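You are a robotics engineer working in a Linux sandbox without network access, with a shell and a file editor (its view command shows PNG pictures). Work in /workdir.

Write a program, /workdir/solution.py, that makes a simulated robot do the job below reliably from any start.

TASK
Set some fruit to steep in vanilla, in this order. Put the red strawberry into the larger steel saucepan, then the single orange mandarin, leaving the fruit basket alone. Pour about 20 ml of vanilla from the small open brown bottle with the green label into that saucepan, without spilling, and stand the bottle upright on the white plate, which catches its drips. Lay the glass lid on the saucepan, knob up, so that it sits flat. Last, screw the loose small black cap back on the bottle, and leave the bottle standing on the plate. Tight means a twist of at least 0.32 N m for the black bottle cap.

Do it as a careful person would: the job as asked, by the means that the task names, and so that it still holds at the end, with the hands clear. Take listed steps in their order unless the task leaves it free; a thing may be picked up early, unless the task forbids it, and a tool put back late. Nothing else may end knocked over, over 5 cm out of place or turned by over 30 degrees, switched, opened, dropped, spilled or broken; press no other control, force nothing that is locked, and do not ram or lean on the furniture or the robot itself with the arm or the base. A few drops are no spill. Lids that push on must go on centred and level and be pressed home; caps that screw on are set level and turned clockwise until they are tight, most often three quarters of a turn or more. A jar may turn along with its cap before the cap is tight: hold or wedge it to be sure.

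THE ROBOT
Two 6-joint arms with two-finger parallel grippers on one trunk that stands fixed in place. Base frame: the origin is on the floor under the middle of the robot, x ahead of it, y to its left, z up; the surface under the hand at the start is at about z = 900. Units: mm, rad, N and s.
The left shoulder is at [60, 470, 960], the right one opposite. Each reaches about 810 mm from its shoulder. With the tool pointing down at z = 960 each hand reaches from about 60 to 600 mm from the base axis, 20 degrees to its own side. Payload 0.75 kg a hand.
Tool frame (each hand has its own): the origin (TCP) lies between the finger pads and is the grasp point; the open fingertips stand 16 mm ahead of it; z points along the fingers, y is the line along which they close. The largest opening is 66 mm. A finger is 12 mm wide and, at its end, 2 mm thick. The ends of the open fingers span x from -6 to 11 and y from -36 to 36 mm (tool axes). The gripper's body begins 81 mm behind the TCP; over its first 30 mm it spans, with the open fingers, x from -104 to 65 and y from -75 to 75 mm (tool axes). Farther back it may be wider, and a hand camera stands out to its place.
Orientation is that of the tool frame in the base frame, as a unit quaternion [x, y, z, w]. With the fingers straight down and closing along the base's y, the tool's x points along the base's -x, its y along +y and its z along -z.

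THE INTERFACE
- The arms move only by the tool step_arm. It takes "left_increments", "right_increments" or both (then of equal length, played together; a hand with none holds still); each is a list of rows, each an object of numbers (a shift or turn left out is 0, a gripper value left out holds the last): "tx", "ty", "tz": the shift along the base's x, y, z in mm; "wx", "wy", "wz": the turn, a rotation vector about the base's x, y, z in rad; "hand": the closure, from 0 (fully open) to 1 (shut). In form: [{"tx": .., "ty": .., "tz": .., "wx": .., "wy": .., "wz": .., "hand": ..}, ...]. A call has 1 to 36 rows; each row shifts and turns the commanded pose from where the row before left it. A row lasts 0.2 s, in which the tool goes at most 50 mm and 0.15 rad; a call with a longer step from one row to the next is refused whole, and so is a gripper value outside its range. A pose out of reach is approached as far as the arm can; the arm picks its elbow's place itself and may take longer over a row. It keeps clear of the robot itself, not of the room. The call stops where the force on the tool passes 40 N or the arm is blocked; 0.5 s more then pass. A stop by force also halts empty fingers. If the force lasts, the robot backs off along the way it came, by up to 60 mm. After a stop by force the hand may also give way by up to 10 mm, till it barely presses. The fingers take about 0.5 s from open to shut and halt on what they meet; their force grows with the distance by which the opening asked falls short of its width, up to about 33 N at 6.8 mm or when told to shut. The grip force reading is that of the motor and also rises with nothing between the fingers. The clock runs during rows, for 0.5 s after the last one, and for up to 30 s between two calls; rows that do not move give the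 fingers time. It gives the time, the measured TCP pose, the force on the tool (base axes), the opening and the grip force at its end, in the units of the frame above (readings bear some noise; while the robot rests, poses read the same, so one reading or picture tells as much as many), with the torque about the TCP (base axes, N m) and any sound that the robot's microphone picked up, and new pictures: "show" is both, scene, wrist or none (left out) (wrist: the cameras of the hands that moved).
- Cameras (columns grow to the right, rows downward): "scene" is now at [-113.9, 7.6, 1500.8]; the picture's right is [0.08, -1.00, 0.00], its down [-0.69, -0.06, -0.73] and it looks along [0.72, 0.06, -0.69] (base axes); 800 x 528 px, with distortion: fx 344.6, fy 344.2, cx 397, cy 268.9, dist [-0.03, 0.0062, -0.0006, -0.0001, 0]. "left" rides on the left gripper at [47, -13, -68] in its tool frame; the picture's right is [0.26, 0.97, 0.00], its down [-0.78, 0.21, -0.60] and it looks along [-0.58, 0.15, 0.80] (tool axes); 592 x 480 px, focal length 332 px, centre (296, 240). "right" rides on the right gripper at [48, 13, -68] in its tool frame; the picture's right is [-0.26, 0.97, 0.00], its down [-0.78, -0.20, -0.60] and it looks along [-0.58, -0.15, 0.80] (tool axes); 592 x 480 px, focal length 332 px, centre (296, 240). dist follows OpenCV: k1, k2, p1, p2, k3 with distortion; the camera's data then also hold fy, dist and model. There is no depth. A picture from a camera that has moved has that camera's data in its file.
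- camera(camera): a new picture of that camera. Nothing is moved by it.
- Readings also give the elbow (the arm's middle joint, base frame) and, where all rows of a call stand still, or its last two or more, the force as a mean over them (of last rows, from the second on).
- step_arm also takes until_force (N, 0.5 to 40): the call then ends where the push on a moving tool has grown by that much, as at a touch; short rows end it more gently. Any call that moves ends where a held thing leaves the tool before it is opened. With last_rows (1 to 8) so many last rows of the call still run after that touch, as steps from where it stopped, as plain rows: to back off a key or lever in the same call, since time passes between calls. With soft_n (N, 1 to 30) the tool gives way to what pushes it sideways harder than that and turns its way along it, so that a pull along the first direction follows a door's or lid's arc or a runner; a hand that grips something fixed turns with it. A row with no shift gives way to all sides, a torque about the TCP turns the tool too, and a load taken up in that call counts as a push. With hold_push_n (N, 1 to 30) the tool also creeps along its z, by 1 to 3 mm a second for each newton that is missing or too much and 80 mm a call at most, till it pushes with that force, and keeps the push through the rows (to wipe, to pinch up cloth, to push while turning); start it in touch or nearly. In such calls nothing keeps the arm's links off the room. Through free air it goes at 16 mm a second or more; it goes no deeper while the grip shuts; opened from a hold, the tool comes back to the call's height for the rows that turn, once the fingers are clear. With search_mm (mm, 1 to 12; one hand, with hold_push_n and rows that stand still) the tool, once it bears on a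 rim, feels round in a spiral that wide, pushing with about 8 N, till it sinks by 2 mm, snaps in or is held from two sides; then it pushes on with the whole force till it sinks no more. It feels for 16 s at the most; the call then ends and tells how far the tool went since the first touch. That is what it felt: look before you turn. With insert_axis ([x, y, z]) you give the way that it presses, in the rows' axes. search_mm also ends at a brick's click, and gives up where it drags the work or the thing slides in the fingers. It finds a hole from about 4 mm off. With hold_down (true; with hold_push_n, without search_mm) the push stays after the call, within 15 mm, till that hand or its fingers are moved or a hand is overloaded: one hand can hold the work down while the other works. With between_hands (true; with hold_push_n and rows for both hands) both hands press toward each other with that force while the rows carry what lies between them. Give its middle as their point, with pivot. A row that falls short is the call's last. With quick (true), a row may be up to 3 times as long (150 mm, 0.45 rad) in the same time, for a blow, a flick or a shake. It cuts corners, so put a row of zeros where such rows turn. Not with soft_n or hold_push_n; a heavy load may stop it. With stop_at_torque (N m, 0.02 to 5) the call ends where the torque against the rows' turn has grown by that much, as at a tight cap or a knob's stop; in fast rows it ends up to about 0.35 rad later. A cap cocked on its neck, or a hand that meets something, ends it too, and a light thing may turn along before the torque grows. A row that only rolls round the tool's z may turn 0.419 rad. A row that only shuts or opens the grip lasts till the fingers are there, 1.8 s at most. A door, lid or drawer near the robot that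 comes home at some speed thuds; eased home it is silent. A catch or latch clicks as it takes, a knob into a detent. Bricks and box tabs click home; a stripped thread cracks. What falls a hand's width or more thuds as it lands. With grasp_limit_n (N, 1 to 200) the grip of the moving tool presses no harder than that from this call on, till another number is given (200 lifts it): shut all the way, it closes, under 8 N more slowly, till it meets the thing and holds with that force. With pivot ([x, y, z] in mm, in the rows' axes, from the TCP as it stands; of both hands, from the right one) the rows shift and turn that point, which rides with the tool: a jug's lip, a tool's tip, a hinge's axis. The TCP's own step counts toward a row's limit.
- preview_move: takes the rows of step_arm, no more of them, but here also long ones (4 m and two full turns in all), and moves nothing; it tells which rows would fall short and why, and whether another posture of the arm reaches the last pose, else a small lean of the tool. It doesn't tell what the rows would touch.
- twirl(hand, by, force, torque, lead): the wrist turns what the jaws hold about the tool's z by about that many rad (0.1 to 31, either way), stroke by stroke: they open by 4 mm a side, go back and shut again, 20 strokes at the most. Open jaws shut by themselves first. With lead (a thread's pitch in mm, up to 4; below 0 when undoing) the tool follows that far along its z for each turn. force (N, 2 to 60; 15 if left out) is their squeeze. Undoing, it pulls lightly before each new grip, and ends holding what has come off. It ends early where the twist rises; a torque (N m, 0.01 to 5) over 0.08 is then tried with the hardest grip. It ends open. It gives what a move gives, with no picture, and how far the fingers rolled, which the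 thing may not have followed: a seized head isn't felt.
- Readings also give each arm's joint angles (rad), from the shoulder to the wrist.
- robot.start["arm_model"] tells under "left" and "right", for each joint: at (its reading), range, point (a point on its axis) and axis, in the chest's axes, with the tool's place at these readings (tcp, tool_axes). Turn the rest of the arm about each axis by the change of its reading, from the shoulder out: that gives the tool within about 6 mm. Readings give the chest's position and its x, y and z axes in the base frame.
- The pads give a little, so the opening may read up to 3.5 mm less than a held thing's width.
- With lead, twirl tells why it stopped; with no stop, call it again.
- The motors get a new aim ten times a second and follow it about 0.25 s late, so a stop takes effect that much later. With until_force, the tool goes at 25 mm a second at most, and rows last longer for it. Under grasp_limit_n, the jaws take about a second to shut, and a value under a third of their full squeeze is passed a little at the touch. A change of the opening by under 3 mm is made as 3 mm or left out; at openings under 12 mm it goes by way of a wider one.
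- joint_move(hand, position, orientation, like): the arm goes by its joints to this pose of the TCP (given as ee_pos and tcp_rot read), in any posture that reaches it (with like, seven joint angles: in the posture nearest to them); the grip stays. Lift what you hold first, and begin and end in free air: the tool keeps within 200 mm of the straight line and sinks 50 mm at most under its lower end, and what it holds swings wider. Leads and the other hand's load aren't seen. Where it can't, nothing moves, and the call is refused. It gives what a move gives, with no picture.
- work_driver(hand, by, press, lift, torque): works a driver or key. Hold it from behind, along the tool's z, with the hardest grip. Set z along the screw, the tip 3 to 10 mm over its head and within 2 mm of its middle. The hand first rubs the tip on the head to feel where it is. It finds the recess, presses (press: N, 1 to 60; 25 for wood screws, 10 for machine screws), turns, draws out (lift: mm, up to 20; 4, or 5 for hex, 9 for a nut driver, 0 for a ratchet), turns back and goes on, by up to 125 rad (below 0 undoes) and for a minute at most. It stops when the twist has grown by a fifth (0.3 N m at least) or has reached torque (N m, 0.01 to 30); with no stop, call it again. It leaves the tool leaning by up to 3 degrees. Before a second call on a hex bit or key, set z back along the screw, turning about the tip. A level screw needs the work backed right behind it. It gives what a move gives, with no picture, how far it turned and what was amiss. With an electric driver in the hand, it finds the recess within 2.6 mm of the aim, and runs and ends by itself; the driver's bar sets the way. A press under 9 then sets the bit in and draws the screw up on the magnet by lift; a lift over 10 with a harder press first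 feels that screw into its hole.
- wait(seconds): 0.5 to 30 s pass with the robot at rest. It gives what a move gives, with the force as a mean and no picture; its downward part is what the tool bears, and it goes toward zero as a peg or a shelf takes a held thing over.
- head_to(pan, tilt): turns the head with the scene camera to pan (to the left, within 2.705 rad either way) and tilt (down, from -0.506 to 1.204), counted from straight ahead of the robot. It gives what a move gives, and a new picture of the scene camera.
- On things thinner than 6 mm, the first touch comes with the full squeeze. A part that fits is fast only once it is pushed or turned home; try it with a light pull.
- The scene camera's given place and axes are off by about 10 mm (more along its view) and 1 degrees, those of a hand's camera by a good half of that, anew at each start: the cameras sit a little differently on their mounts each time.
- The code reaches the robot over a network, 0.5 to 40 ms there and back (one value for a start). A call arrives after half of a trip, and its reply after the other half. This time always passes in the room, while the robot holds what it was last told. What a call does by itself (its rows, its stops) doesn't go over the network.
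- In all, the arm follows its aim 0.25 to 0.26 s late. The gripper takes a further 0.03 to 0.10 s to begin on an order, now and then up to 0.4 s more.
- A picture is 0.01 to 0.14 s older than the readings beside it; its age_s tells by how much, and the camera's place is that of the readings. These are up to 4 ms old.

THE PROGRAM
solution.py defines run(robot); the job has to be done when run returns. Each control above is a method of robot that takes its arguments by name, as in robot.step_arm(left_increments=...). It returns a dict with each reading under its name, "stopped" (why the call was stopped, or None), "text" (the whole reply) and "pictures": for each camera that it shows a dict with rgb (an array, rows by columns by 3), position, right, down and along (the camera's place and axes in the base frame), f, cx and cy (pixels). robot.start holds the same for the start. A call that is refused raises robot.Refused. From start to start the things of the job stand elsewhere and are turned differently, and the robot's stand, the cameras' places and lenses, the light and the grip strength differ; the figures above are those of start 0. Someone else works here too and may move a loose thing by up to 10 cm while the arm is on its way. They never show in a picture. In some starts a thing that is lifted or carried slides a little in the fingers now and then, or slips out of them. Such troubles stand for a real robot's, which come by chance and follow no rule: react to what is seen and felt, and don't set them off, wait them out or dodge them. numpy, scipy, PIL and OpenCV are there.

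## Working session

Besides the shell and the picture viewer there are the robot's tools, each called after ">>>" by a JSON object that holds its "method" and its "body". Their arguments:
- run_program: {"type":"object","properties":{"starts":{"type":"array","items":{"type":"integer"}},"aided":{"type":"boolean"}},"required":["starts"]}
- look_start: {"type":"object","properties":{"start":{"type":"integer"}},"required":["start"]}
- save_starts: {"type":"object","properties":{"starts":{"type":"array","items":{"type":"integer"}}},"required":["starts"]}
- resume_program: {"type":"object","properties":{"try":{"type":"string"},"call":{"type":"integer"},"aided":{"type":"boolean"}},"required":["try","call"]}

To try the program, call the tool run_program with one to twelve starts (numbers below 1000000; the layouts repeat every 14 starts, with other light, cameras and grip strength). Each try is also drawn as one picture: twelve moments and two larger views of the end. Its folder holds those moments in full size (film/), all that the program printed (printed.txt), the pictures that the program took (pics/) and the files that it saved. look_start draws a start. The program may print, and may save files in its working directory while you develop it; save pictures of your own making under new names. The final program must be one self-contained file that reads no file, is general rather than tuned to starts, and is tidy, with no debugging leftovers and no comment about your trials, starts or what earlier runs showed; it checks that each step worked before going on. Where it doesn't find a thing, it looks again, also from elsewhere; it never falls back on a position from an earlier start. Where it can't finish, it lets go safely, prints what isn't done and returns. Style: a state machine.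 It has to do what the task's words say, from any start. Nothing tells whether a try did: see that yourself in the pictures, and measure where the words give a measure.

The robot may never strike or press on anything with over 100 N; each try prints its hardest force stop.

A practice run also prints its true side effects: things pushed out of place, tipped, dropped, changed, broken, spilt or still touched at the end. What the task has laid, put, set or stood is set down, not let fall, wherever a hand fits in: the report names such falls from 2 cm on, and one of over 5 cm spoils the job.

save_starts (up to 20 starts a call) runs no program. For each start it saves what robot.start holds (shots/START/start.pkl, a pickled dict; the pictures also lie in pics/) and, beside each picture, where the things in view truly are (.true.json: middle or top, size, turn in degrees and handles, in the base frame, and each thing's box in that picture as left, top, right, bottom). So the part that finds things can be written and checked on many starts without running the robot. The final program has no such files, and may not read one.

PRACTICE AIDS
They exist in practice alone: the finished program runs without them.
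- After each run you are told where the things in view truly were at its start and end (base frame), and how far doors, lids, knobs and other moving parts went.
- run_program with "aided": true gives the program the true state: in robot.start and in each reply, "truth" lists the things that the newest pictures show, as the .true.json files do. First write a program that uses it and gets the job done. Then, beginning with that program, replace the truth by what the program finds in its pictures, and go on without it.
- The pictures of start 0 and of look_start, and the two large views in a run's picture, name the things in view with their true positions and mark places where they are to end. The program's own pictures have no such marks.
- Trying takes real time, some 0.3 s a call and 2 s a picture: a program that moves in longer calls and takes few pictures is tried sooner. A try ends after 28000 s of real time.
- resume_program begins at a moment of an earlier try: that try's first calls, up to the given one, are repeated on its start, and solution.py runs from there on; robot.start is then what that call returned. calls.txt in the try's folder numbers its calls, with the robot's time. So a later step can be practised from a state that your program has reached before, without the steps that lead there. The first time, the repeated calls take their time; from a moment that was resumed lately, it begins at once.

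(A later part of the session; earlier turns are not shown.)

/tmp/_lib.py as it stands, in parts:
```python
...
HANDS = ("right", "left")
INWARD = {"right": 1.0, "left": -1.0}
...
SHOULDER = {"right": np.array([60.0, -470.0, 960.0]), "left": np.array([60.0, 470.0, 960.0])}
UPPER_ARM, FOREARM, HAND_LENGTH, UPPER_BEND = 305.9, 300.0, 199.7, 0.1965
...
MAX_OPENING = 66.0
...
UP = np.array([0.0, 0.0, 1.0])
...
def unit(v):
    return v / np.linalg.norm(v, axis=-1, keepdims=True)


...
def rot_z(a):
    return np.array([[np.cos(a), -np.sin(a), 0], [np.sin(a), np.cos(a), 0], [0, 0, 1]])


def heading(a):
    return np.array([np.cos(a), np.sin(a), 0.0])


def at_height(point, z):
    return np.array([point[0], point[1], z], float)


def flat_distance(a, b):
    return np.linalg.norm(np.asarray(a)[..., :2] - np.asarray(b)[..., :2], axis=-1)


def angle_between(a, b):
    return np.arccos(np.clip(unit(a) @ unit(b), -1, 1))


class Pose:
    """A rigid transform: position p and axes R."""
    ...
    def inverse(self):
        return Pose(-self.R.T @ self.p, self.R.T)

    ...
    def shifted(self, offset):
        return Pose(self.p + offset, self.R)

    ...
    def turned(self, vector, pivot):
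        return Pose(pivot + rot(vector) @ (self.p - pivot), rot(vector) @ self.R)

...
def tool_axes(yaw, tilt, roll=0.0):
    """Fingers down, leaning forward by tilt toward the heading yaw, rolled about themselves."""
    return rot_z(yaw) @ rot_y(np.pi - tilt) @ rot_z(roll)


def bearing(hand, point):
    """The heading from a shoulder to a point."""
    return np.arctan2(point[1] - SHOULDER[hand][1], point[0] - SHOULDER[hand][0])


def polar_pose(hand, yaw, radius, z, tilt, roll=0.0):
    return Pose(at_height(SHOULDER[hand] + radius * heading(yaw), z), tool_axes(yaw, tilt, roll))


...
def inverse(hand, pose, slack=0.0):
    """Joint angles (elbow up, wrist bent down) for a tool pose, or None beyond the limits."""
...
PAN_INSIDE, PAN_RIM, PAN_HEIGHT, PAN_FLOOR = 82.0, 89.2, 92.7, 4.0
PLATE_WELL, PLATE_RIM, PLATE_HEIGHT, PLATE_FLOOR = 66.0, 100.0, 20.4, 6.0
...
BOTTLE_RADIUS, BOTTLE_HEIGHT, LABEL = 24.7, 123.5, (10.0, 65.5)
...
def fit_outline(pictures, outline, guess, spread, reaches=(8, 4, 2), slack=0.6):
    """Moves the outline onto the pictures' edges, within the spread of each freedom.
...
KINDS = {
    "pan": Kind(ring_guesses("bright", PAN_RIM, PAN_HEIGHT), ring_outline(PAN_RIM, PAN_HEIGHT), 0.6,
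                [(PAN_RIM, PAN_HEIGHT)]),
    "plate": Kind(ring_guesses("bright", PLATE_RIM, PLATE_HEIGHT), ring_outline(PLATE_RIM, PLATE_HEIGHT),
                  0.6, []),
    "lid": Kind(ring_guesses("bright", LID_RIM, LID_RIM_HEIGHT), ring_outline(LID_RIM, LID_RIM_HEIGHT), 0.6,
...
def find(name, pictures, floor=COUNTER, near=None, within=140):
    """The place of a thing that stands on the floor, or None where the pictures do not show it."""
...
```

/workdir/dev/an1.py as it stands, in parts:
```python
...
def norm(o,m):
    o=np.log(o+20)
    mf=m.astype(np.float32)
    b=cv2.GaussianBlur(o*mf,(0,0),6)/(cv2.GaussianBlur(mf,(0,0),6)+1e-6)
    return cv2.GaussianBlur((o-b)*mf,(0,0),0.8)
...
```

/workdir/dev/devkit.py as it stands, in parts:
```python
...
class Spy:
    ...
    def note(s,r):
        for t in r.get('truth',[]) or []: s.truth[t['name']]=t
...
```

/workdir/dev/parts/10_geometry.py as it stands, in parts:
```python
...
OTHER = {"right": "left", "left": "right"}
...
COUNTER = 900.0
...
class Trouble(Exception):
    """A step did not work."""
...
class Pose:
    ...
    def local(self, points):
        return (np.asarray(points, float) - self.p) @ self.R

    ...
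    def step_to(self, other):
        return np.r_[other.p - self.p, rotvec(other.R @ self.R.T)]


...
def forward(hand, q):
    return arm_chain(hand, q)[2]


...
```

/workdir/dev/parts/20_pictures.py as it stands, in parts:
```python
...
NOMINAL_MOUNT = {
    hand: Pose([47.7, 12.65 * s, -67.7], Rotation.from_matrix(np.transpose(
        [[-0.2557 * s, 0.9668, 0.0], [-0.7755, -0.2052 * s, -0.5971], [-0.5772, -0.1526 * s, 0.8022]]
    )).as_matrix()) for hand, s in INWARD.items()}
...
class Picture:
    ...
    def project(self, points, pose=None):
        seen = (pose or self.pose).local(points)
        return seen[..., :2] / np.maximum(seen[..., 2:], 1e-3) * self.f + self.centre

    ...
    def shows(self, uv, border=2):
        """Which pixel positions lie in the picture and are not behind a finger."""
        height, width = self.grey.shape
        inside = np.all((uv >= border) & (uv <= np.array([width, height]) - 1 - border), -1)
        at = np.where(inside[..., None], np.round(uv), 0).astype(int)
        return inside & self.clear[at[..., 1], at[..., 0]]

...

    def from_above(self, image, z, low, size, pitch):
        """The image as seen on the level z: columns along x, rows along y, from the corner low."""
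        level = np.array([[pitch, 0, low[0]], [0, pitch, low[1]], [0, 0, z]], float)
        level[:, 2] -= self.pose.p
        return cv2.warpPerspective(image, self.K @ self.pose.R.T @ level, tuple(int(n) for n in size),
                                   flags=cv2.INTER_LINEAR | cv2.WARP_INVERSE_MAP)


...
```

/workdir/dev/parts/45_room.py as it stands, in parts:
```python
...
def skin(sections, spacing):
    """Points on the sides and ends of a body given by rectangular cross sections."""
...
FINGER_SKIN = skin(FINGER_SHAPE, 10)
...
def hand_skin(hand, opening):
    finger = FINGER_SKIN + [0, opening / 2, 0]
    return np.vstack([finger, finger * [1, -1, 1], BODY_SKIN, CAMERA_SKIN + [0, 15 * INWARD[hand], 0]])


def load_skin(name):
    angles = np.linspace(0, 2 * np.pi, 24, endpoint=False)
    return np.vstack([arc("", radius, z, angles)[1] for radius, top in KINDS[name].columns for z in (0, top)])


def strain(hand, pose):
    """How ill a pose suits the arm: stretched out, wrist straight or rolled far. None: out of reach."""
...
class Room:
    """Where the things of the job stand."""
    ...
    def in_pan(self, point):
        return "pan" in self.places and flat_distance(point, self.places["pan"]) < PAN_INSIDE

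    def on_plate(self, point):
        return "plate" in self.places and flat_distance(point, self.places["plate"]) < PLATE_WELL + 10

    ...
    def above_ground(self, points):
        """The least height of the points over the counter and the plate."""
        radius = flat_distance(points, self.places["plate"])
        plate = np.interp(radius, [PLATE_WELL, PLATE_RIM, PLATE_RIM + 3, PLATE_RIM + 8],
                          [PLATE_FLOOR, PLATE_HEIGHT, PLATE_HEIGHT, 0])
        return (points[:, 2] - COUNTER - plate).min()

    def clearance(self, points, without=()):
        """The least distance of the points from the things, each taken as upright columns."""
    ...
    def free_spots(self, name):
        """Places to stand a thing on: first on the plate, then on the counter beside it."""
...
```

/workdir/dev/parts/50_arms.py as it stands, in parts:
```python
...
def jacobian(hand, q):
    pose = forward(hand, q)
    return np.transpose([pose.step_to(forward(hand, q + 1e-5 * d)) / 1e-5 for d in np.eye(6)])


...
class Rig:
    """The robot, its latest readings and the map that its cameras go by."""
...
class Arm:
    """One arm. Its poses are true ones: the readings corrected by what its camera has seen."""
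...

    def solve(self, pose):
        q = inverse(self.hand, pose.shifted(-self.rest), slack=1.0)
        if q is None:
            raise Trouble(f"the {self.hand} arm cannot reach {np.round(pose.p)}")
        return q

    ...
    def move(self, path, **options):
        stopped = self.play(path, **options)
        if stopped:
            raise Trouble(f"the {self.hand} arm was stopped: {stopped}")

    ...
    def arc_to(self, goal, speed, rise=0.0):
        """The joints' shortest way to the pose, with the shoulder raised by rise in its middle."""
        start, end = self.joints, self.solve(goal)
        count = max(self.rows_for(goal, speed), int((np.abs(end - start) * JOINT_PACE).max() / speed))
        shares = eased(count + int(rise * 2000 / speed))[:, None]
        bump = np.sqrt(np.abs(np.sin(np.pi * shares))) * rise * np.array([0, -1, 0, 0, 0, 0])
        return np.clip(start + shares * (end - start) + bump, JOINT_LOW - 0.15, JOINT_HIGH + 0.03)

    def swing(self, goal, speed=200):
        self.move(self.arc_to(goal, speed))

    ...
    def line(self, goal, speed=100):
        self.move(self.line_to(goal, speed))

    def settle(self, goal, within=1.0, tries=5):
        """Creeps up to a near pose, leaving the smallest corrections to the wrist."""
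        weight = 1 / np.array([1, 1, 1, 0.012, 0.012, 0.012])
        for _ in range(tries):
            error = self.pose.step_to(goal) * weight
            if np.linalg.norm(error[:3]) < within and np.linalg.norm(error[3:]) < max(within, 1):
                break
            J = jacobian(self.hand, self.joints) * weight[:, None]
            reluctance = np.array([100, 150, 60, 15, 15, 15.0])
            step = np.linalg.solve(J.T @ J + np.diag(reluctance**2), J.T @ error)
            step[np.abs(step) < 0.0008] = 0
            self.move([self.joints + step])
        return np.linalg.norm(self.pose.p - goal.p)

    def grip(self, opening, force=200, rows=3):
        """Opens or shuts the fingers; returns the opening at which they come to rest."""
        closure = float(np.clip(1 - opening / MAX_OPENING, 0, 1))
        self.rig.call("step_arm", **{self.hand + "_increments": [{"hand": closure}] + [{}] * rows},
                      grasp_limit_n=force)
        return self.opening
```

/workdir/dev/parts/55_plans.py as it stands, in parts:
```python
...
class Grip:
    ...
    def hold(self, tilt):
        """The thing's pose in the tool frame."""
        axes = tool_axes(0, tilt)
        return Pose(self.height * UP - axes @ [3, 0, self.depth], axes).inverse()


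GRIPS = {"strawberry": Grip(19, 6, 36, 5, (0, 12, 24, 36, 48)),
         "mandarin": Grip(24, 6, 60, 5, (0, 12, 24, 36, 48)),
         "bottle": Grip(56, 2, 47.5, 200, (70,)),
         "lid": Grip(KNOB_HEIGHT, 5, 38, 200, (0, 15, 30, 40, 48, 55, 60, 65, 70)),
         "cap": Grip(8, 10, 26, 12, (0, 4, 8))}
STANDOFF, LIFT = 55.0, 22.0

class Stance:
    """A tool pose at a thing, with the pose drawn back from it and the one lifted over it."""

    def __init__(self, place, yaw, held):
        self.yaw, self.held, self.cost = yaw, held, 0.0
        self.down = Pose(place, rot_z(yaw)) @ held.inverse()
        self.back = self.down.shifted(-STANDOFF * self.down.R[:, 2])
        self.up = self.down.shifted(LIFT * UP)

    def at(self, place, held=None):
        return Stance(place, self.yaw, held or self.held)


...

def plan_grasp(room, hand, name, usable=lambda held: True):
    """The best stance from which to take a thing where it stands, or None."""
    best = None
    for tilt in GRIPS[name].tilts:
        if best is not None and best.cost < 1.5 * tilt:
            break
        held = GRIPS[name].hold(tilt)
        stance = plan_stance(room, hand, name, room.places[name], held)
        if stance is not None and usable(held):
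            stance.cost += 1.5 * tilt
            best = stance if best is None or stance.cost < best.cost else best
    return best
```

```bash
cd /workdir/dev; python3 - <<'E'
s=open('parts/55_plans.py').read()
a=s.index("class Stance:");b=s.index("def plan_grasp(")
s=s[:a]+'''def leaned_out(hand, pose, most=0.3):
    """The pose, with the hand leaning outward as far as the arm needs to reach it."""
    axis = np.cross(heading(bearing(hand, pose.p)), UP)
    for lean in np.arange(0, most + 0.01, 0.03):
        leaned = pose.turned(lean * axis, pose.p)
        wrist = leaned.p - HAND_LENGTH * leaned.R[:, 2]
        if np.linalg.norm(wrist - SHOULDER[hand]) < UPPER_ARM + FOREARM - 7:
            break
    return leaned


class Stance:
    """A tool pose at a thing, with the pose drawn back from it and the one lifted over it."""

    def __init__(self, hand, place, yaw, held):
        self.hand, self.place, self.yaw, self.held, self.cost = hand, place, yaw, held, 0.0
        self.down = Pose(place, rot_z(yaw)) @ held.inverse()

    @property
    def back(self):
        return leaned_out(self.hand, self.down.shifted(-STANDOFF * self.down.R[:, 2]))

    @property
    def up(self):
        return leaned_out(self.hand, self.down.shifted(LIFT * UP))

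    def at(self, place, held=None):
        return Stance(self.hand, place, self.yaw, held or self.held)


def plan_stance(room, hand, name, place, held, without=()):
    """The best heading from which to take or put a thing held in this way, or None."""
    hand_points, options, best = hand_skin(hand, MAX_OPENING), [], None
    for turn in np.linspace(-3, 3, 41):
        stance = Stance(hand, place, bearing(hand, place) + turn, held)
        cost = strain(hand, stance.down)
        if cost is not None:
            stance.cost = cost + 0.1 * abs(turn)
            options.append(stance)
    for stance in sorted(options, key=lambda option: option.cost):
        if best is not None and stance.cost > best.cost:
            break
        back, points = stance.back, stance.down.place(hand_points)
        strains = strain(hand, back), strain(hand, stance.up)
        space = min(room.above_ground(points[hand_points[:, 2] < -60]) + 3,
                    room.clearance(np.vstack([points, back.place(hand_points)]), [name, *without]))
        if None not in strains and space > 6 and room.above_ground(points) > 1:
            stance.cost += 0.3 * max(strains) + 0.08 * max(20 - space, 0)
            best = stance if best is None or stance.cost < best.cost else best
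    return best


'''+s[b:]
s+='''

class Descent:
    """The tool poses that take a fruit down into the pan, and how far it still has to fall."""

    def __init__(self, poses, fall, cost):
        self.poses, self.fall, self.cost = poses, fall, cost


def plan_descent(room, hand, name, centre, margin=5.0):
    """The lowest place in the pan to which the hand gets a fruit whose centre it holds like this."""
    pan, radius = room.places["pan"], KINDS[name].columns[0][0]
    yaw, rim = bearing(hand, pan), pan[2] + PAN_HEIGHT
    hand_points = hand_skin(hand, min(GRIPS[name].width + 12, MAX_OPENING))
    hand_points = hand_points[hand_points[:, 2] > -130]
    spots = np.mgrid[-54:55:6, -42:43:14, 0:1].reshape(3, -1).T @ rot_z(yaw).T + at_height(pan, 0)
    spots = spots[flat_distance(spots, pan) < PAN_INSIDE - radius - margin]
    for other, place in room.places.items():
        if other in ("strawberry", "mandarin") and other != name and room.in_pan(place):
            spots = spots[flat_distance(spots, place) > radius + KINDS[other].columns[0][0] - 4]
    resting = pan[2] + PAN_FLOOR + GRIPS[name].height
    tilts, lowest, options = np.radians(np.arange(0, 68, 3.0)), [], []
    for tilt in tilts:
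        offsets = (hand_points - centre) @ tool_axes(yaw, tilt).T
        gap = PAN_INSIDE - flat_distance(spots[:, None] + offsets, pan)
        needed = rim + np.sqrt(np.clip(margin**2 - np.maximum(gap, 0) ** 2, 0, None)) - offsets[:, 2]
        lowest.append(np.maximum(np.where(gap < margin, needed, 0).max(1), resting + 3))
        options += [(z - resting + 0.04 * flat_distance(spot, pan), len(lowest) - 1, index)
                    for index, (spot, z) in enumerate(zip(spots, lowest[-1]))]

    def tool(level, index, z):
        axes = tool_axes(yaw, tilts[level])
        pose = Pose(at_height(spots[index], z) - axes @ centre, axes)
        span = np.linalg.norm(pose.p - HAND_LENGTH * axes[:, 2] - SHOULDER[hand])
        fits = span < UPPER_ARM + FOREARM - 5 and z >= lowest[level][index]
        return pose if fits and strain(hand, pose) is not None else None

    for cost, level, index in sorted(options):
        z, poses = lowest[level][index], []
        for height in np.linspace(z, max(rim + radius + 22, z + 10), 6):
            steeper = range(level, len(tilts) if poses else level + 1)
            poses.append(next(filter(None, (tool(k, index, height) for k in steeper)), None))
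            if poses[-1] is None:
                break
        else:
            return Descent(poses[::-1], z - resting, cost)
    return None


def bottle_tilt(tool, held):
    return angle_between(tool.R @ held.R[:, 2], UP)


def rolled(pose, angle):
    return Pose(pose.p, pose.R @ rot_z(angle))


class Pouring:
    """The tool pose over the pan with the bottle still upright, and the way that the wrist rolls."""

    def __init__(self, upright, way, cost):
        self.upright, self.way, self.cost = upright, way, cost


def plan_pouring(room, hand, held):
    """Where the hand stands so that a roll of the wrist alone pours into the middle of the pan."""
    pan, best = room.places["pan"], None
    points = np.vstack([hand_skin(hand, GRIPS["bottle"].width), held.place(load_skin("bottle"))])
    mouth, yaw = held.place([0, 0, BOTTLE_HEIGHT]), bearing(hand, pan)
    fruit = [place for name, place in room.places.items() if name != "pan" and room.in_pan(place)]
    rolls = np.linspace(0, 2.0, 11)
    for tilt in np.radians([62, 70, 78]):
        for way in (-1, 1):
            tips = [bottle_tilt(Pose(R=tool_axes(0, tilt, way * roll)), held) for roll in rolls]
            pouring, last = np.interp(np.radians([86, 101]), tips, rolls)
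            offsets = np.vstack([points @ tool_axes(0, tilt, way * roll).T for roll in np.linspace(0, last, 6)])
            for turn in (-0.9, -0.7, -0.5, -0.35, 0.35, 0.5, 0.7, 0.9):
                axes = tool_axes(yaw + turn, tilt, way * pouring)
                ahead = unit(at_height(axes @ held.R[:, 2], 0))
                for short, aside in ((0, 0), (20, 0), (20, 20), (20, -20), (0, 25), (0, -25), (38, 0)):
                    lip = pan - short * heading(yaw) + aside * heading(yaw + np.pi / 2)
                    landing = lip + 15 * ahead
                    tcp = at_height(lip - axes @ mouth, 0)
                    cost = (0.02 * max(flat_distance(lip, pan), flat_distance(landing, pan))
                            + sum(0.01 * max(45 - flat_distance(landing, place), 0) for place in fruit))
                    if best is not None and cost > best.cost:
                        continue
                    swept = tcp + offsets @ rot_z(yaw + turn).T
                    over = flat_distance(swept, pan) < PAN_RIM + 15
                    tcp[2] = pan[2] + PAN_HEIGHT + 14 - swept[over, 2].min()
                    upright = Pose(tcp, tool_axes(yaw + turn, tilt))
                    strains = strain(hand, upright), strain(hand, rolled(upright, way * last))
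                    if None in strains or abs(inverse(hand, upright)[5] + way * last) > 2.9:
                        continue
                    cost += max(strains) + 0.01 * (tcp[2] + (axes @ mouth)[2] - pan[2] - PAN_HEIGHT)
                    if best is None or cost < best.cost:
                        best = Pouring(upright, way, cost)
    return best


def vantage(hand, target, side=0.0):
    """A pose from which the hand's camera sees a place and a good way round it."""
    yaw, distance = bearing(hand, target) + side, flat_distance(target, SHOULDER[hand])
    return leaned_out(hand, polar_pose(hand, yaw, np.clip(distance - 90, 220, 600), 1085, 0), 0.9)


def overhead(hand, target, short=45.0):
    """A pose with the hand rolled over, from which its camera looks steeply down on a place."""
    yaw, distance = bearing(hand, target), flat_distance(target, SHOULDER[hand])
    for tilt in np.arange(0.75, 1.25, 0.05):
        for radius in (distance - short, min(distance - short, 560 + 170 * np.sin(tilt) - 35)):
            pose = polar_pose(hand, yaw, radius, 1165, tilt, 2.9 * INWARD[hand])
            if strain(hand, pose) is not None and (radius == distance - short or tilt > 1.1):
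                return pose
    return polar_pose(hand, yaw, 600, 1165, 0.9, 2.9 * INWARD[hand])
'''
open('parts/55_plans.py','w').write(s)
E
cat > t8.py <<'E'
from lib import *
LAY="""0:(351,-232)|(610,30)|(563,234)|(431,-210)|(395,-10)|(395,-62)|(401,246); 1:(339,-162)|(631,138)|(580,300)|(408,-121)|(373,76)|(321,80)|(399,334); 2:(374,39)|(610,230)|(556,432)|(485,-83)|(395,190)|(395,138)|(420,400); 3:(320,-243)|(610,30)|(566,181)|(500,-159)|(395,-10)|(395,-62)|(371,237); 4:(427,-158)|(610,30)|(580,200)|(509,-198)|(395,-10)|(395,-62)|(441,251); 5:(297,-224)|(610,30)|(563,228)|(460,-255)|(373,-12)|(425,-8)|(383,231); 6:(356,-222)|(610,80)|(555,316)|(525,-216)|(360,42)|(358,94)|(387,278); 7:(329,-232)|(615,16)|(556,245)|(470,-316)|(377,-18)|(325,-15)|(400,228); 8:(424,-285)|(610,-20)|(569,125)|(541,-335)|(373,-114)|(422,-98)|(390,205); 9:(294,-306)|(610,-20)|(563,222)|(545,-209)|(395,-60)|(395,-112)|(362,186); 10:(452,-222)|(610,30)|(560,188)|(529,-199)|(395,-10)|(395,-62)|(365,228); 11:(315,-209)|(609,91)|(568,267)|(443,-152)|(374,5)|(322,4)|(403,299); 12:(412,-211)|(610,30)|(551,203)|(480,-210)|(371,-1)|(367,51)|(376,243); 13:(369,-250)|(610,80)|(569,277)|(414,-123)|(393,65)|(341,60)|(414,305)"""
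def rooms():
    for l in LAY.split('; '):
        k,v=l.split(':');r=Room()
        for n,p in zip(('strawberry','pan','mandarin','bottle','plate','cap','lid'),v.split('|')): r.places[n]=np.array([*eval(p),906 if n=='cap' else 900.])
        yield int(k),r
def tl(p): return round(np.degrees(angle_between(p.R[:,2],-UP)))
if __name__=='__main__':
  for k,r in rooms():
    t=time.time();out=[]
    for n in GRIPS:
        o=n[:3]
        for h in HANDS:
            s=plan_grasp(r,h,n)
            if s: o+=' %s%d/%.1f'%(h[0],tl(s.down),s.cost)
        out.append(o)
    t1=time.time()
    for n in ('strawberry','mandarin'):
        for h in HANDS:
            d=plan_descent(r,h,n,np.array([3,0,6.]))
            out.append('%s%s %s'%(n[0],h[0],d and '%.0f@%d'%(d.fall,tl(d.poses[-1]))))
    t2=time.time()
    for h in HANDS:
        p=plan_pouring(r,h,GRIPS['bottle'].hold(np.radians(70)));out.append('P%s %s'%(h[0],p and '%.1f z%.0f t%d w%d'%(p.cost,p.upright.p[2],tl(p.upright),p.way)))
    print(k,'|'.join(out),'%.1f %.1f %.1f'%(t1-t,t2-t1,time.time()-t2))
E
python3 t8.py
```

```text
0 str r0/0.2|man l0/0.3|bot r70/2.0 l70/3.9|lid l0/0.0|cap r0/0.4|sr 58@45|sl 44@36|mr 54@45|ml 41@36|Pr 1.1 z1071 t78 w-1|Pl 1.1 z1071 t62 w-1 0.2 0.4 0.2
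1 str r0/0.3 l48/1.4|man l0/0.2|bot r70/2.0 l70/2.9|lid l0/0.0|cap l0/0.1|sr None|sl 20@36|mr None|ml 15@36|Pr None|Pl 1.1 z1071 t62 w-1 0.1 0.4 0.2
2 str r12/0.4 l0/0.0|man l0/0.0|bot r70/1.9 l70/1.9|lid l0/0.0|cap l0/0.1|sr None|sl 3@9|mr None|ml 3@9|Pr None|Pl 1.1 z1071 t62 w1 0.0 0.4 0.2
3 str r0/0.0|man l12/0.3|bot r70/1.9 l70/3.8|lid r70/3.0 l0/0.0|cap r0/0.4|sr 58@45|sl 44@36|mr 54@45|ml 41@36|Pr 1.1 z1071 t78 w-1|Pl 1.1 z1071 t62 w-1 0.1 0.4 0.2
4 str r0/0.1 l48/2.0|man l12/0.3|bot r70/1.9|lid l0/0.0|cap r0/0.4|sr 58@45|sl 44@36|mr 54@45|ml 41@36|Pr 1.1 z1071 t78 w-1|Pl 1.1 z1071 t62 w-1 0.1 0.4 0.2
5 str r0/0.0 l48/1.9|man l12/0.3|bot r70/1.9|lid r70/3.0 l0/0.0|cap r8/1.1|sr 58@45|sl 44@36|mr 54@45|ml 41@36|Pr 1.1 z1071 t78 w-1|Pl 1.1 z1071 t62 w-1 0.1 0.4 0.2
6 str r0/0.0|man l0/0.0|bot r70/1.9|lid l0/0.0|cap l0/0.1|sr 70@51|sl 28@42|mr 70@54|ml 23@42|Pr 1.6 z1071 t78 w1|Pl 1.1 z1071 t62 w1 0.0 0.4 0.2
7 str r0/0.0|man l0/0.1|bot r70/2.0|lid r70/3.3 l0/0.0|cap r0/0.2 l0/0.3|sr 57@42|sl 49@39|mr 53@45|ml 46@39|Pr 1.1 z1071 t78 w1|Pl 1.1 z1071 t70 w-1 0.2 0.4 0.2
8 str r0/0.0|man l24/0.6|bot r70/1.9|lid r65/1.9 l0/0.0|cap r0/0.0|sr 47@33|sl 57@42|mr 44@39|ml 53@45|Pr 1.1 z1071 t62 w-1|Pl 1.1 z1071 t78 w1 0.0 0.4 0.2
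9 str r0/0.0|man l12/0.3|bot r70/1.9|lid r55/1.5 l0/0.0|cap r0/0.1|sr 47@33|sl 57@42|mr 44@39|ml 53@45|Pr 1.1 z1071 t62 w-1|Pl 1.1 z1071 t78 w1 0.1 0.4 0.2
10 str r0/0.3|man l12/0.3|bot r70/2.0|lid r70/2.3 l0/0.0|cap r0/0.4|sr 58@45|sl 44@36|mr 54@45|ml 41@36|Pr 1.1 z1071 t78 w-1|Pl 1.1 z1071 t62 w-1 0.2 0.4 0.2
11 str r0/0.0 l48/1.3|man l0/0.2|bot r70/1.9 l70/2.0|lid l0/0.0|cap r0/0.1 l0/0.1|sr 74@51|sl 20@36|mr 70@54|ml 19@39|Pr 1.7 z1071 t78 w1|Pl 1.1 z1071 t62 w-1 0.1 0.4 0.2
12 str r12/0.3|man l12/0.3|bot r70/2.6|lid l0/0.0|cap l0/0.5|sr 58@45|sl 44@36|mr 54@45|ml 41@36|Pr 1.1 z1071 t78 w-1|Pl 1.1 z1071 t62 w-1 0.2 0.4 0.2
13 str r0/0.0|man l0/0.1|bot r70/1.9 l70/1.9|lid l0/0.0|cap l0/0.1|sr 70@51|sl 28@42|mr 70@54|ml 23@42|Pr 1.6 z1071 t78 w1|Pl 1.1 z1071 t62 w1 0.1 0.4 0.2
```

```bash
cd /workdir/dev; python3 - <<'E'
s=open('parts/55_plans.py').read()
s=s.replace('''def plan_stance(room, hand, name, place, held, without=()):
    """The best heading from which to take or put a thing held in this way, or None."""''','''def forearm_roll(hand, pose):
    return inverse(hand, pose, slack=1.0)[3]


def plan_stance(room, hand, name, place, held, like=0.0):
    """The best heading from which to take or put a thing held in this way, or None.

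    The forearm's roll stays near like, so that the thing keeps level on its way.
    """''')
s=s.replace("stance.cost = cost + 0.1 * abs(turn)","stance.cost = cost + 0.1 * abs(turn) + 0.4 * abs(forearm_roll(hand, stance.down) - like)")
s=s.replace("[name, *without]","[name]")
s=s.replace("def plan_grasp(room, hand, name, usable=lambda held: True):","def plan_grasp(room, hand, name, like=0.0):")
s=s.replace('''        held = GRIPS[name].hold(tilt)
        stance = plan_stance(room, hand, name, room.places[name], held)
        if stance is not None and usable(held):''','''        stance = plan_stance(room, hand, name, room.places[name], GRIPS[name].hold(tilt), like)
        if stance is not None:''')
s=s.replace('''    def __init__(self, upright, way, cost):
        self.upright, self.way, self.cost = upright, way, cost


def plan_pouring(room, hand, held):
    """Where the hand stands so that a roll of the wrist alone pours into the middle of the pan."""''','''    def __init__(self, upright, way, last, cost):
        self.upright, self.way, self.last, self.cost = upright, way, last, cost

    def poses(self, first=0.0):
        return [rolled(self.upright, self.way * self.last * share) for share in np.linspace(first, 1, 6)]


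def plan_pouring(room, hand, held, side):
    """Where the hand stands, turned to this side, so that a roll of the wrist alone pours."""''')
s=s.replace("for turn in (-0.9, -0.7, -0.5, -0.35, 0.35, 0.5, 0.7, 0.9):","for turn in side * np.array([0.28, 0.38, 0.5, 0.7, 0.9]):")
s=s.replace("Pouring(upright, way, cost)\n","Pouring(upright, way, last, cost)\n")
s=s[:s.index("def overhead(")]+'''def overhead(hand, target, short=45.0, side=0.0):
    """A pose with the hand rolled over, from which its camera looks steeply down on a place."""
    radius = min(flat_distance(target, SHOULDER[hand]) - short, 690)
    pose = polar_pose(hand, bearing(hand, target) + side, radius, 1165, 0.8, 2.9 * INWARD[hand])
    return leaned_out(hand, pose, 0.6)


def pan_floor_shown(pan, eye, points, blockers):
    """Which points of the pan's floor are hidden neither by its wall nor by the blocking points."""
    at_rim = points + (eye - points) * (PAN_HEIGHT - PAN_FLOOR) / (eye[2] - pan[2] - PAN_FLOOR)
    shown = (flat_distance(points, pan) < PAN_INSIDE - 8) & (flat_distance(at_rim, pan) < PAN_INSIDE - 3)
    nearest = cKDTree(unit(blockers - eye)).query(unit(points - eye), distance_upper_bound=0.1)[0]
    return shown & (nearest > 0.07)


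def plan_watch(room, hand, pouring, pourer_skin):
    """The pose from which the idle hand sees most of the pan's floor, clear of the pouring hand."""
    pan, best = room.places["pan"], (0.0, None)
    floor = np.mgrid[-75:76:10, -75:76:10, 0:1].reshape(3, -1).T + pan + PAN_FLOOR * UP
    swept = cKDTree(np.vstack([pose.place(pourer_skin) for pose in pouring.poses()]))
    blockers = np.vstack([pose.place(pourer_skin) for pose in pouring.poses(0.75)[::2]])
    for short in (70, 100, 130, 170):
        for side in (0, -0.1, 0.1, -0.2, 0.2):
            pose = overhead(hand, pan, short, side)
            if strain(hand, pose) is None or swept.query(pose.place(hand_skin(hand, MAX_OPENING)))[0].min() < 55:
                continue
            fingers = pose.place(hand_skin(hand, MAX_OPENING)[:2 * len(FINGER_SKIN)])
            eye = (pose @ NOMINAL_MOUNT[hand]).p
            share = pan_floor_shown(pan, eye, floor, np.vstack([blockers, fingers])).mean()
            best = max(best, (share, pose), key=lambda option: option[0])
    return best[1]
'''
open('parts/55_plans.py','w').write(s)

s=open('parts/20_pictures.py').read()
s=s.replace('''    def from_above(''','''    def hiding(self, points):
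        """A copy of the picture in which what lies behind these points counts as not shown."""
        uv = self.project(points[self.pose.local(points)[:, 2] > 10])
        mask = np.zeros(self.grey.shape, np.uint8)
        cv2.fillConvexPoly(mask, cv2.convexHull(np.clip(uv, -4000, 4000).astype(np.int32)), 1)
        hidden = copy.copy(self)
        hidden.clear = self.clear & (mask == 0)
        return hidden

    def from_above(''')
open('parts/20_pictures.py','w').write(s)
s=open('parts/10_geometry.py').read()
s="import copy\n\n"+s
open('parts/10_geometry.py','w').write(s)

s=open('parts/50_arms.py').read()
s=s.replace('''    def solve(self, pose):''','''    def skin(self):
        """Points on the hand and on what it holds, in the tool frame."""
        points = hand_skin(self.hand, self.opening)
        return np.vstack([points, self.held.place(load_skin(self.load))]) if self.load else points

    def solve(self, pose):''')
open('parts/50_arms.py','w').write(s)
E
cat > parts/57_gauge.py <<'E'
# ----------------------------------------------------------------------------------------------
# Measuring the vanilla by how much of the pan's floor it covers
# ----------------------------------------------------------------------------------------------

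WANTED_ML = 20.0
ML_TO_COVER_FLOOR = 32.0      # vanilla spreads to a film of even depth
ML_PER_DEGREE = 5.0           # what the bottle gives for each degree of tilt once it runs
RUN_OFF_SECONDS = 2.5         # how long the flow takes to follow the tilt


class Gauge:
    def __init__(self, dry, pan, blockers):
        """Takes a picture of the dry pan; later ones must be from the same pose."""
        self.view = pan[2] + PAN_FLOOR, pan[:2] - 80, (161, 161), 1.0
        rows, columns = np.indices((161, 161))
        points = np.stack([columns - 80.0, rows - 80.0, 0 * rows + PAN_FLOOR], -1) + pan
        self.shown = pan_floor_shown(pan, dry.pose.p, points, blockers) & dry.shows(dry.project(points))
        self.pose = dry.pose
        self.dry, fruit = self.flatten(dry)
        self.shown &= ~fruit

    def flatten(self, picture):
        picture.pose = self.pose
        r, g, b = cv2.split(cv2.GaussianBlur(picture.from_above(picture.rgb, *self.view).astype(np.float32),
                                             (0, 0), 0.8))
        fruit = ((r > 2.2 * b + 12) & (r > 60)).astype(np.uint8)
        fruit = cv2.morphologyEx(fruit, cv2.MORPH_CLOSE, np.ones((9, 9)))
        return g + b + 10, cv2.dilate(cv2.morphologyEx(fruit, cv2.MORPH_OPEN, np.ones((7, 7))), np.ones((9, 9))) > 0

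    def covered(self, picture):
        """The share of the floor in view that has turned dark or shiny."""
        light, fruit = self.flatten(picture)
        change = (light / self.dry)[self.shown & ~fruit]
        return np.mean((change < 0.68) | (change > 1.35))
E
cat > parts/60_job.py <<'E'
# ----------------------------------------------------------------------------------------------
# Skills: looking, travelling, taking and putting
# ----------------------------------------------------------------------------------------------

SAFE_HEIGHT = COUNTER + 100.0      # hands and loads travel above this, over the kitchen's clutter
LID_SEAT = PAN_HEIGHT - 8.0        # the height of the lid's underside over the pan's


class Worker:
    def __init__(self, robot):
        self.rig, self.room = Rig(robot), Room()
        self.arms = self.rig.arms

    # ---- looking

    def sight(self, name, pictures, within=140):
        """Looks for a thing near its last place, and notes where it is."""
        room, known = self.room, self.room.places.get(name)
        floors = [COUNTER]
        if name in ("strawberry", "mandarin", "bottle", "cap"):
            floors = [COUNTER + PLATE_FLOOR if name == "cap" else COUNTER] if known is None else [room.floor(known)]
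        place = find(name, pictures, floors[0], known, within)
        if place is not None and name not in ("pan", "plate", "lid") and room.floor(place) != place[2]:
            place = find(name, pictures, room.floor(place), place, 25)
        if place is not None:
            room.places[name] = place
        return place

    def look(self, arm):
        picture = arm.look()
        if arm.load in ("strawberry", "mandarin", "bottle", "cap"):
            return picture.hiding((arm.pose @ arm.held).place(load_skin(arm.load)))
        return picture

    def sweep(self, hands=HANDS, look=Arm.look, z=1130):
        """Pictures of the whole counter: a near row, and a far one with the hand rolled over."""
        pictures = []
        for hand in hands:
            arm, side = self.alone(hand), INWARD[hand]
            for pose in ([polar_pose(hand, side * yaw, 330, z, -0.1) for yaw in (0.25, 0.6, 0.95)]
                         + [polar_pose(hand, side * yaw, 600, z, 0.8, side * 2.95) for yaw in (0.9, 0.6, 0.3)]):
                arm.swing(pose)
                pictures.append(look(arm))
        return pictures

    def seek(self, name, hand=None):
        """Finds a thing anew: from near its last place, from beside that, then all over the counter."""
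        known = self.room.places[name]
        hand = hand or min((hand for hand in HANDS if not self.arms[hand].load),
                           key=lambda hand: flat_distance(known, SHOULDER[hand]))
        arm = self.alone(hand)
        views = [overhead(hand, known), overhead(hand, known, 100, 0.1)]
        if not self.room.in_pan(known) or name == "pan":
            views.insert(0, vantage(hand, known))
        for pose in views[:1] if arm.load else views:
            self.travel(arm, pose)
            if self.sight(name, [self.look(arm)]) is not None:
                return self.room.places[name]
        free = [hand for hand in HANDS if not self.arms[hand].load]
        if self.sight(name, self.sweep(free), within=2000) is None:
            raise Trouble(f"the {name} is nowhere to be seen")
        return self.room.places[name]

    def check_hold(self, arm):
        """Makes sure that the thing is still in the fingers, and sees how it sits there."""
        if abs(arm.opening - GRIPS[arm.load].width) > 9:
            raise Trouble(f"the {arm.load} has left the fingers")
        picture = arm.look()
        kind, riding = KINDS[arm.load], copy.copy(picture)
        riding.pose = arm.mount
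        turn = 0.0 if arm.load in ("strawberry", "mandarin") else 0.12
        held, support, visible = fit_outline([riding], kind.outline, arm.held, (6, 0.7, 6, turn / 8, turn, turn / 8),
                                             (8, 4, 2), kind.slack)
        note("hold", arm, picture, held, support, visible)
        if support > 0.5 and visible > 0.2:
            arm.held = held
        return picture

    # ---- moving

    def rest_pose(self, hand):
        return polar_pose(hand, 0.15 * INWARD[hand], 300, 1160, 0)

    def alone(self, hand):
        """The arm, once the other one has gone out of its way (if that holds nothing)."""
        other = self.arms[OTHER[hand]]
        if not other.load and np.linalg.norm(other.pose.p - self.rest_pose(other.hand).p) > 40:
            self.travel(other, self.rest_pose(other.hand))
        return self.arms[hand]

    def travel(self, arm, goal, speed=None):
        """Swings the arm to the pose in the lowest arc that clears everything."""
        speed = speed or (130 if arm.load else 220)
        points, other = arm.skin(), self.arms[OTHER[arm.hand]]
        other_hand = cKDTree(other.pose.place(other.skin()))

        def margins(pose):
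            placed = pose.place(points)
            space = min(self.room.clearance(placed, [arm.load]), other_hand.query(placed, distance_upper_bound=40)[0].min())
            return np.array([placed[:, 2].min(), space])

        if "plate" not in self.room.places:
            return arm.swing(goal, speed)
        ends = [(pose.p, margins(pose)) for pose in (arm.pose, goal)]
        for rise in (0, 0.07, 0.14, 0.24, 0.36, 0.5):
            for q in arm.arc_to(goal, 110, rise):
                pose = forward(arm.hand, q).shifted(arm.rest)
                needed = np.min([[SAFE_HEIGHT, 25]] + [margin + flat_distance(pose.p, end) * np.array([0.8, 0.15]) - [15, 3]
                                                       for end, margin in ends], 0)
                if np.any(margins(pose) < needed):
                    break
                if arm.load in ("bottle", "lid") and bottle_tilt(pose, arm.held) > 0.7:
                    break
            else:
                return arm.move(arm.arc_to(goal, speed, rise))
        raise Trouble(f"the {arm.hand} arm finds no free way")

    # ---- handling

    def take(self, name, stance, lift=True):
        """Takes a thing that has just been seen, following it if it stands a little elsewhere."""
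        arm, grip = self.alone(stance.hand), GRIPS[name]
        if arm.opening < MAX_OPENING - 1.5:
            arm.grip(MAX_OPENING)
        self.travel(arm, stance.back)
        place = self.sight(name, [arm.look()])
        if place is None or flat_distance(place, stance.place) > 12:
            raise Trouble(f"the {name} has moved")
        stance = stance.at(place)
        arm.line(leaned_out(arm.hand, stance.down.shifted(-32 * stance.down.R[:, 2])), 60)
        arm.settle(stance.down.shifted(-32 * stance.down.R[:, 2]), within=1.5, along=stance.down.R[:, 2])
        arm.line(stance.down, 45)
        place = self.sight(name, [arm.look()], within=25)
        if place is not None and flat_distance(place, stance.place) > 10:
            raise Trouble(f"the {name} has moved")
        stance = stance.at(stance.place if place is None else place)
        arm.settle(stance.down, within=1.6)
        width = arm.grip(0, grip.force, 7 if grip.force < 8 else 3)
        note("took", arm, name, stance, place)
        if abs(width - grip.width) > (9 if name == "strawberry" else 5):
            raise Trouble(f"the fingers missed the {name}")
        seen = arm.pose.inverse() @ Pose(stance.place, rot_z(stance.yaw))
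        arm.load, arm.held = name, Pose(seen.p - [0, seen.place(grip.height * UP)[1], 0], seen.R)
        if lift:
            arm.line(stance.up, 50)
            self.check_hold(arm)
        return stance

    def lower(self, arm, stance, press=1.5):
        """Sets the load down at the stance's place and keeps hold of it."""
        self.travel(arm, stance.up)
        self.check_hold(arm)
        stance = stance.at(stance.place, arm.held)
        near = leaned_out(arm.hand, stance.down.shifted(8 * UP))
        arm.line(near, 40)
        arm.settle(near, within=1.2, along=UP)
        arm.line(stance.down.shifted(-press * UP), 20)
        self.room.places[arm.load] = (arm.pose @ arm.held).p * [1, 1, 0] + stance.place[2] * UP
        note("lowered", arm, stance)
        return stance

    def let_go(self, arm):
        """Opens the fingers and draws them back."""
        arm.load = None
        arm.grip(MAX_OPENING)
        arm.line(leaned_out(arm.hand, arm.pose.shifted(-STANDOFF * arm.pose.R[:, 2]), 0.5), 70)

    def put(self, arm, stance):
        name = arm.load
        self.lower(arm, stance)
        self.let_go(arm)
        place = self.sight(name, [arm.look()], within=30)
        if place is None:
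            place = self.seek(name)
        if flat_distance(place, stance.place) > 30:
            raise Trouble(f"the {name} did not stay where it was put")

    def hand_over(self, name, taker, like=0.0):
        """Has the other arm stand a thing where the taker reaches it."""
        giver, room = OTHER[taker], self.room
        grasp = plan_grasp(room, giver, name)
        options = []
        for spot in room.free_spots(name) if grasp else ():
            there = Room()
            there.places = {**room.places, name: spot}
            if flat_distance(spot, SHOULDER[taker]) > flat_distance(grasp.place, SHOULDER[taker]) - 20:
                continue
            if name == "bottle" and room.on_plate(spot):
                continue
            stance = plan_stance(room, giver, name, spot, grasp.held, forearm_roll(giver, grasp.down))
            if stance is None and name != "bottle":
                stance = plan_grasp(there, giver, name)
                if stance is not None:
                    again = plan_stance(room, giver, name, grasp.place, stance.held)
                    grasp, stance = (again, stance) if again else (grasp, None)
            onward = stance and plan_grasp(there, taker, name, like)
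            if onward:
                options.append((stance.cost + onward.cost + 0.1 * len(options), grasp, stance))
            if len(options) > 5:
                break
        if not options:
            raise Trouble(f"the {name} is out of reach")
        _, grasp, stance = min(options, key=lambda option: option[0])
        self.take(name, grasp)
        self.put(self.arms[giver], stance)
E
python3 - <<'E'
s=open('/workdir/dev/parts/50_arms.py').read()
a=s.index("    def settle(");b=s.index("    def grip(")
s=s[:a]+'''    def settle(self, goal, within=1.0, along=np.zeros(3), tries=5):
        """Creeps up to a near pose, leaving the smallest corrections to the wrist.

        An error in the direction along hardly counts.
        """
        weight = np.diag(1 / np.array([1, 1, 1, 0.012, 0.012, 0.012]))
        weight[:3, :3] -= 0.85 * np.outer(along, along)
        for _ in range(tries):
            error = weight @ self.pose.step_to(goal)
            if np.linalg.norm(error[:3]) < within and np.linalg.norm(error[3:]) < 1.5 * within:
                break
            J = weight @ jacobian(self.hand, self.joints)
            reluctance = np.array([100, 150, 60, 15, 15, 15.0])
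            step = np.linalg.solve(J.T @ J + np.diag(reluctance**2), J.T @ error)
            step[np.abs(step) < 0.0008] = 0
            self.move([self.joints + step])
        note("settled", self, goal, _)

'''+s[b:]
open('/workdir/dev/parts/50_arms.py','w').write(s)
E
```

```text
(no output)
```

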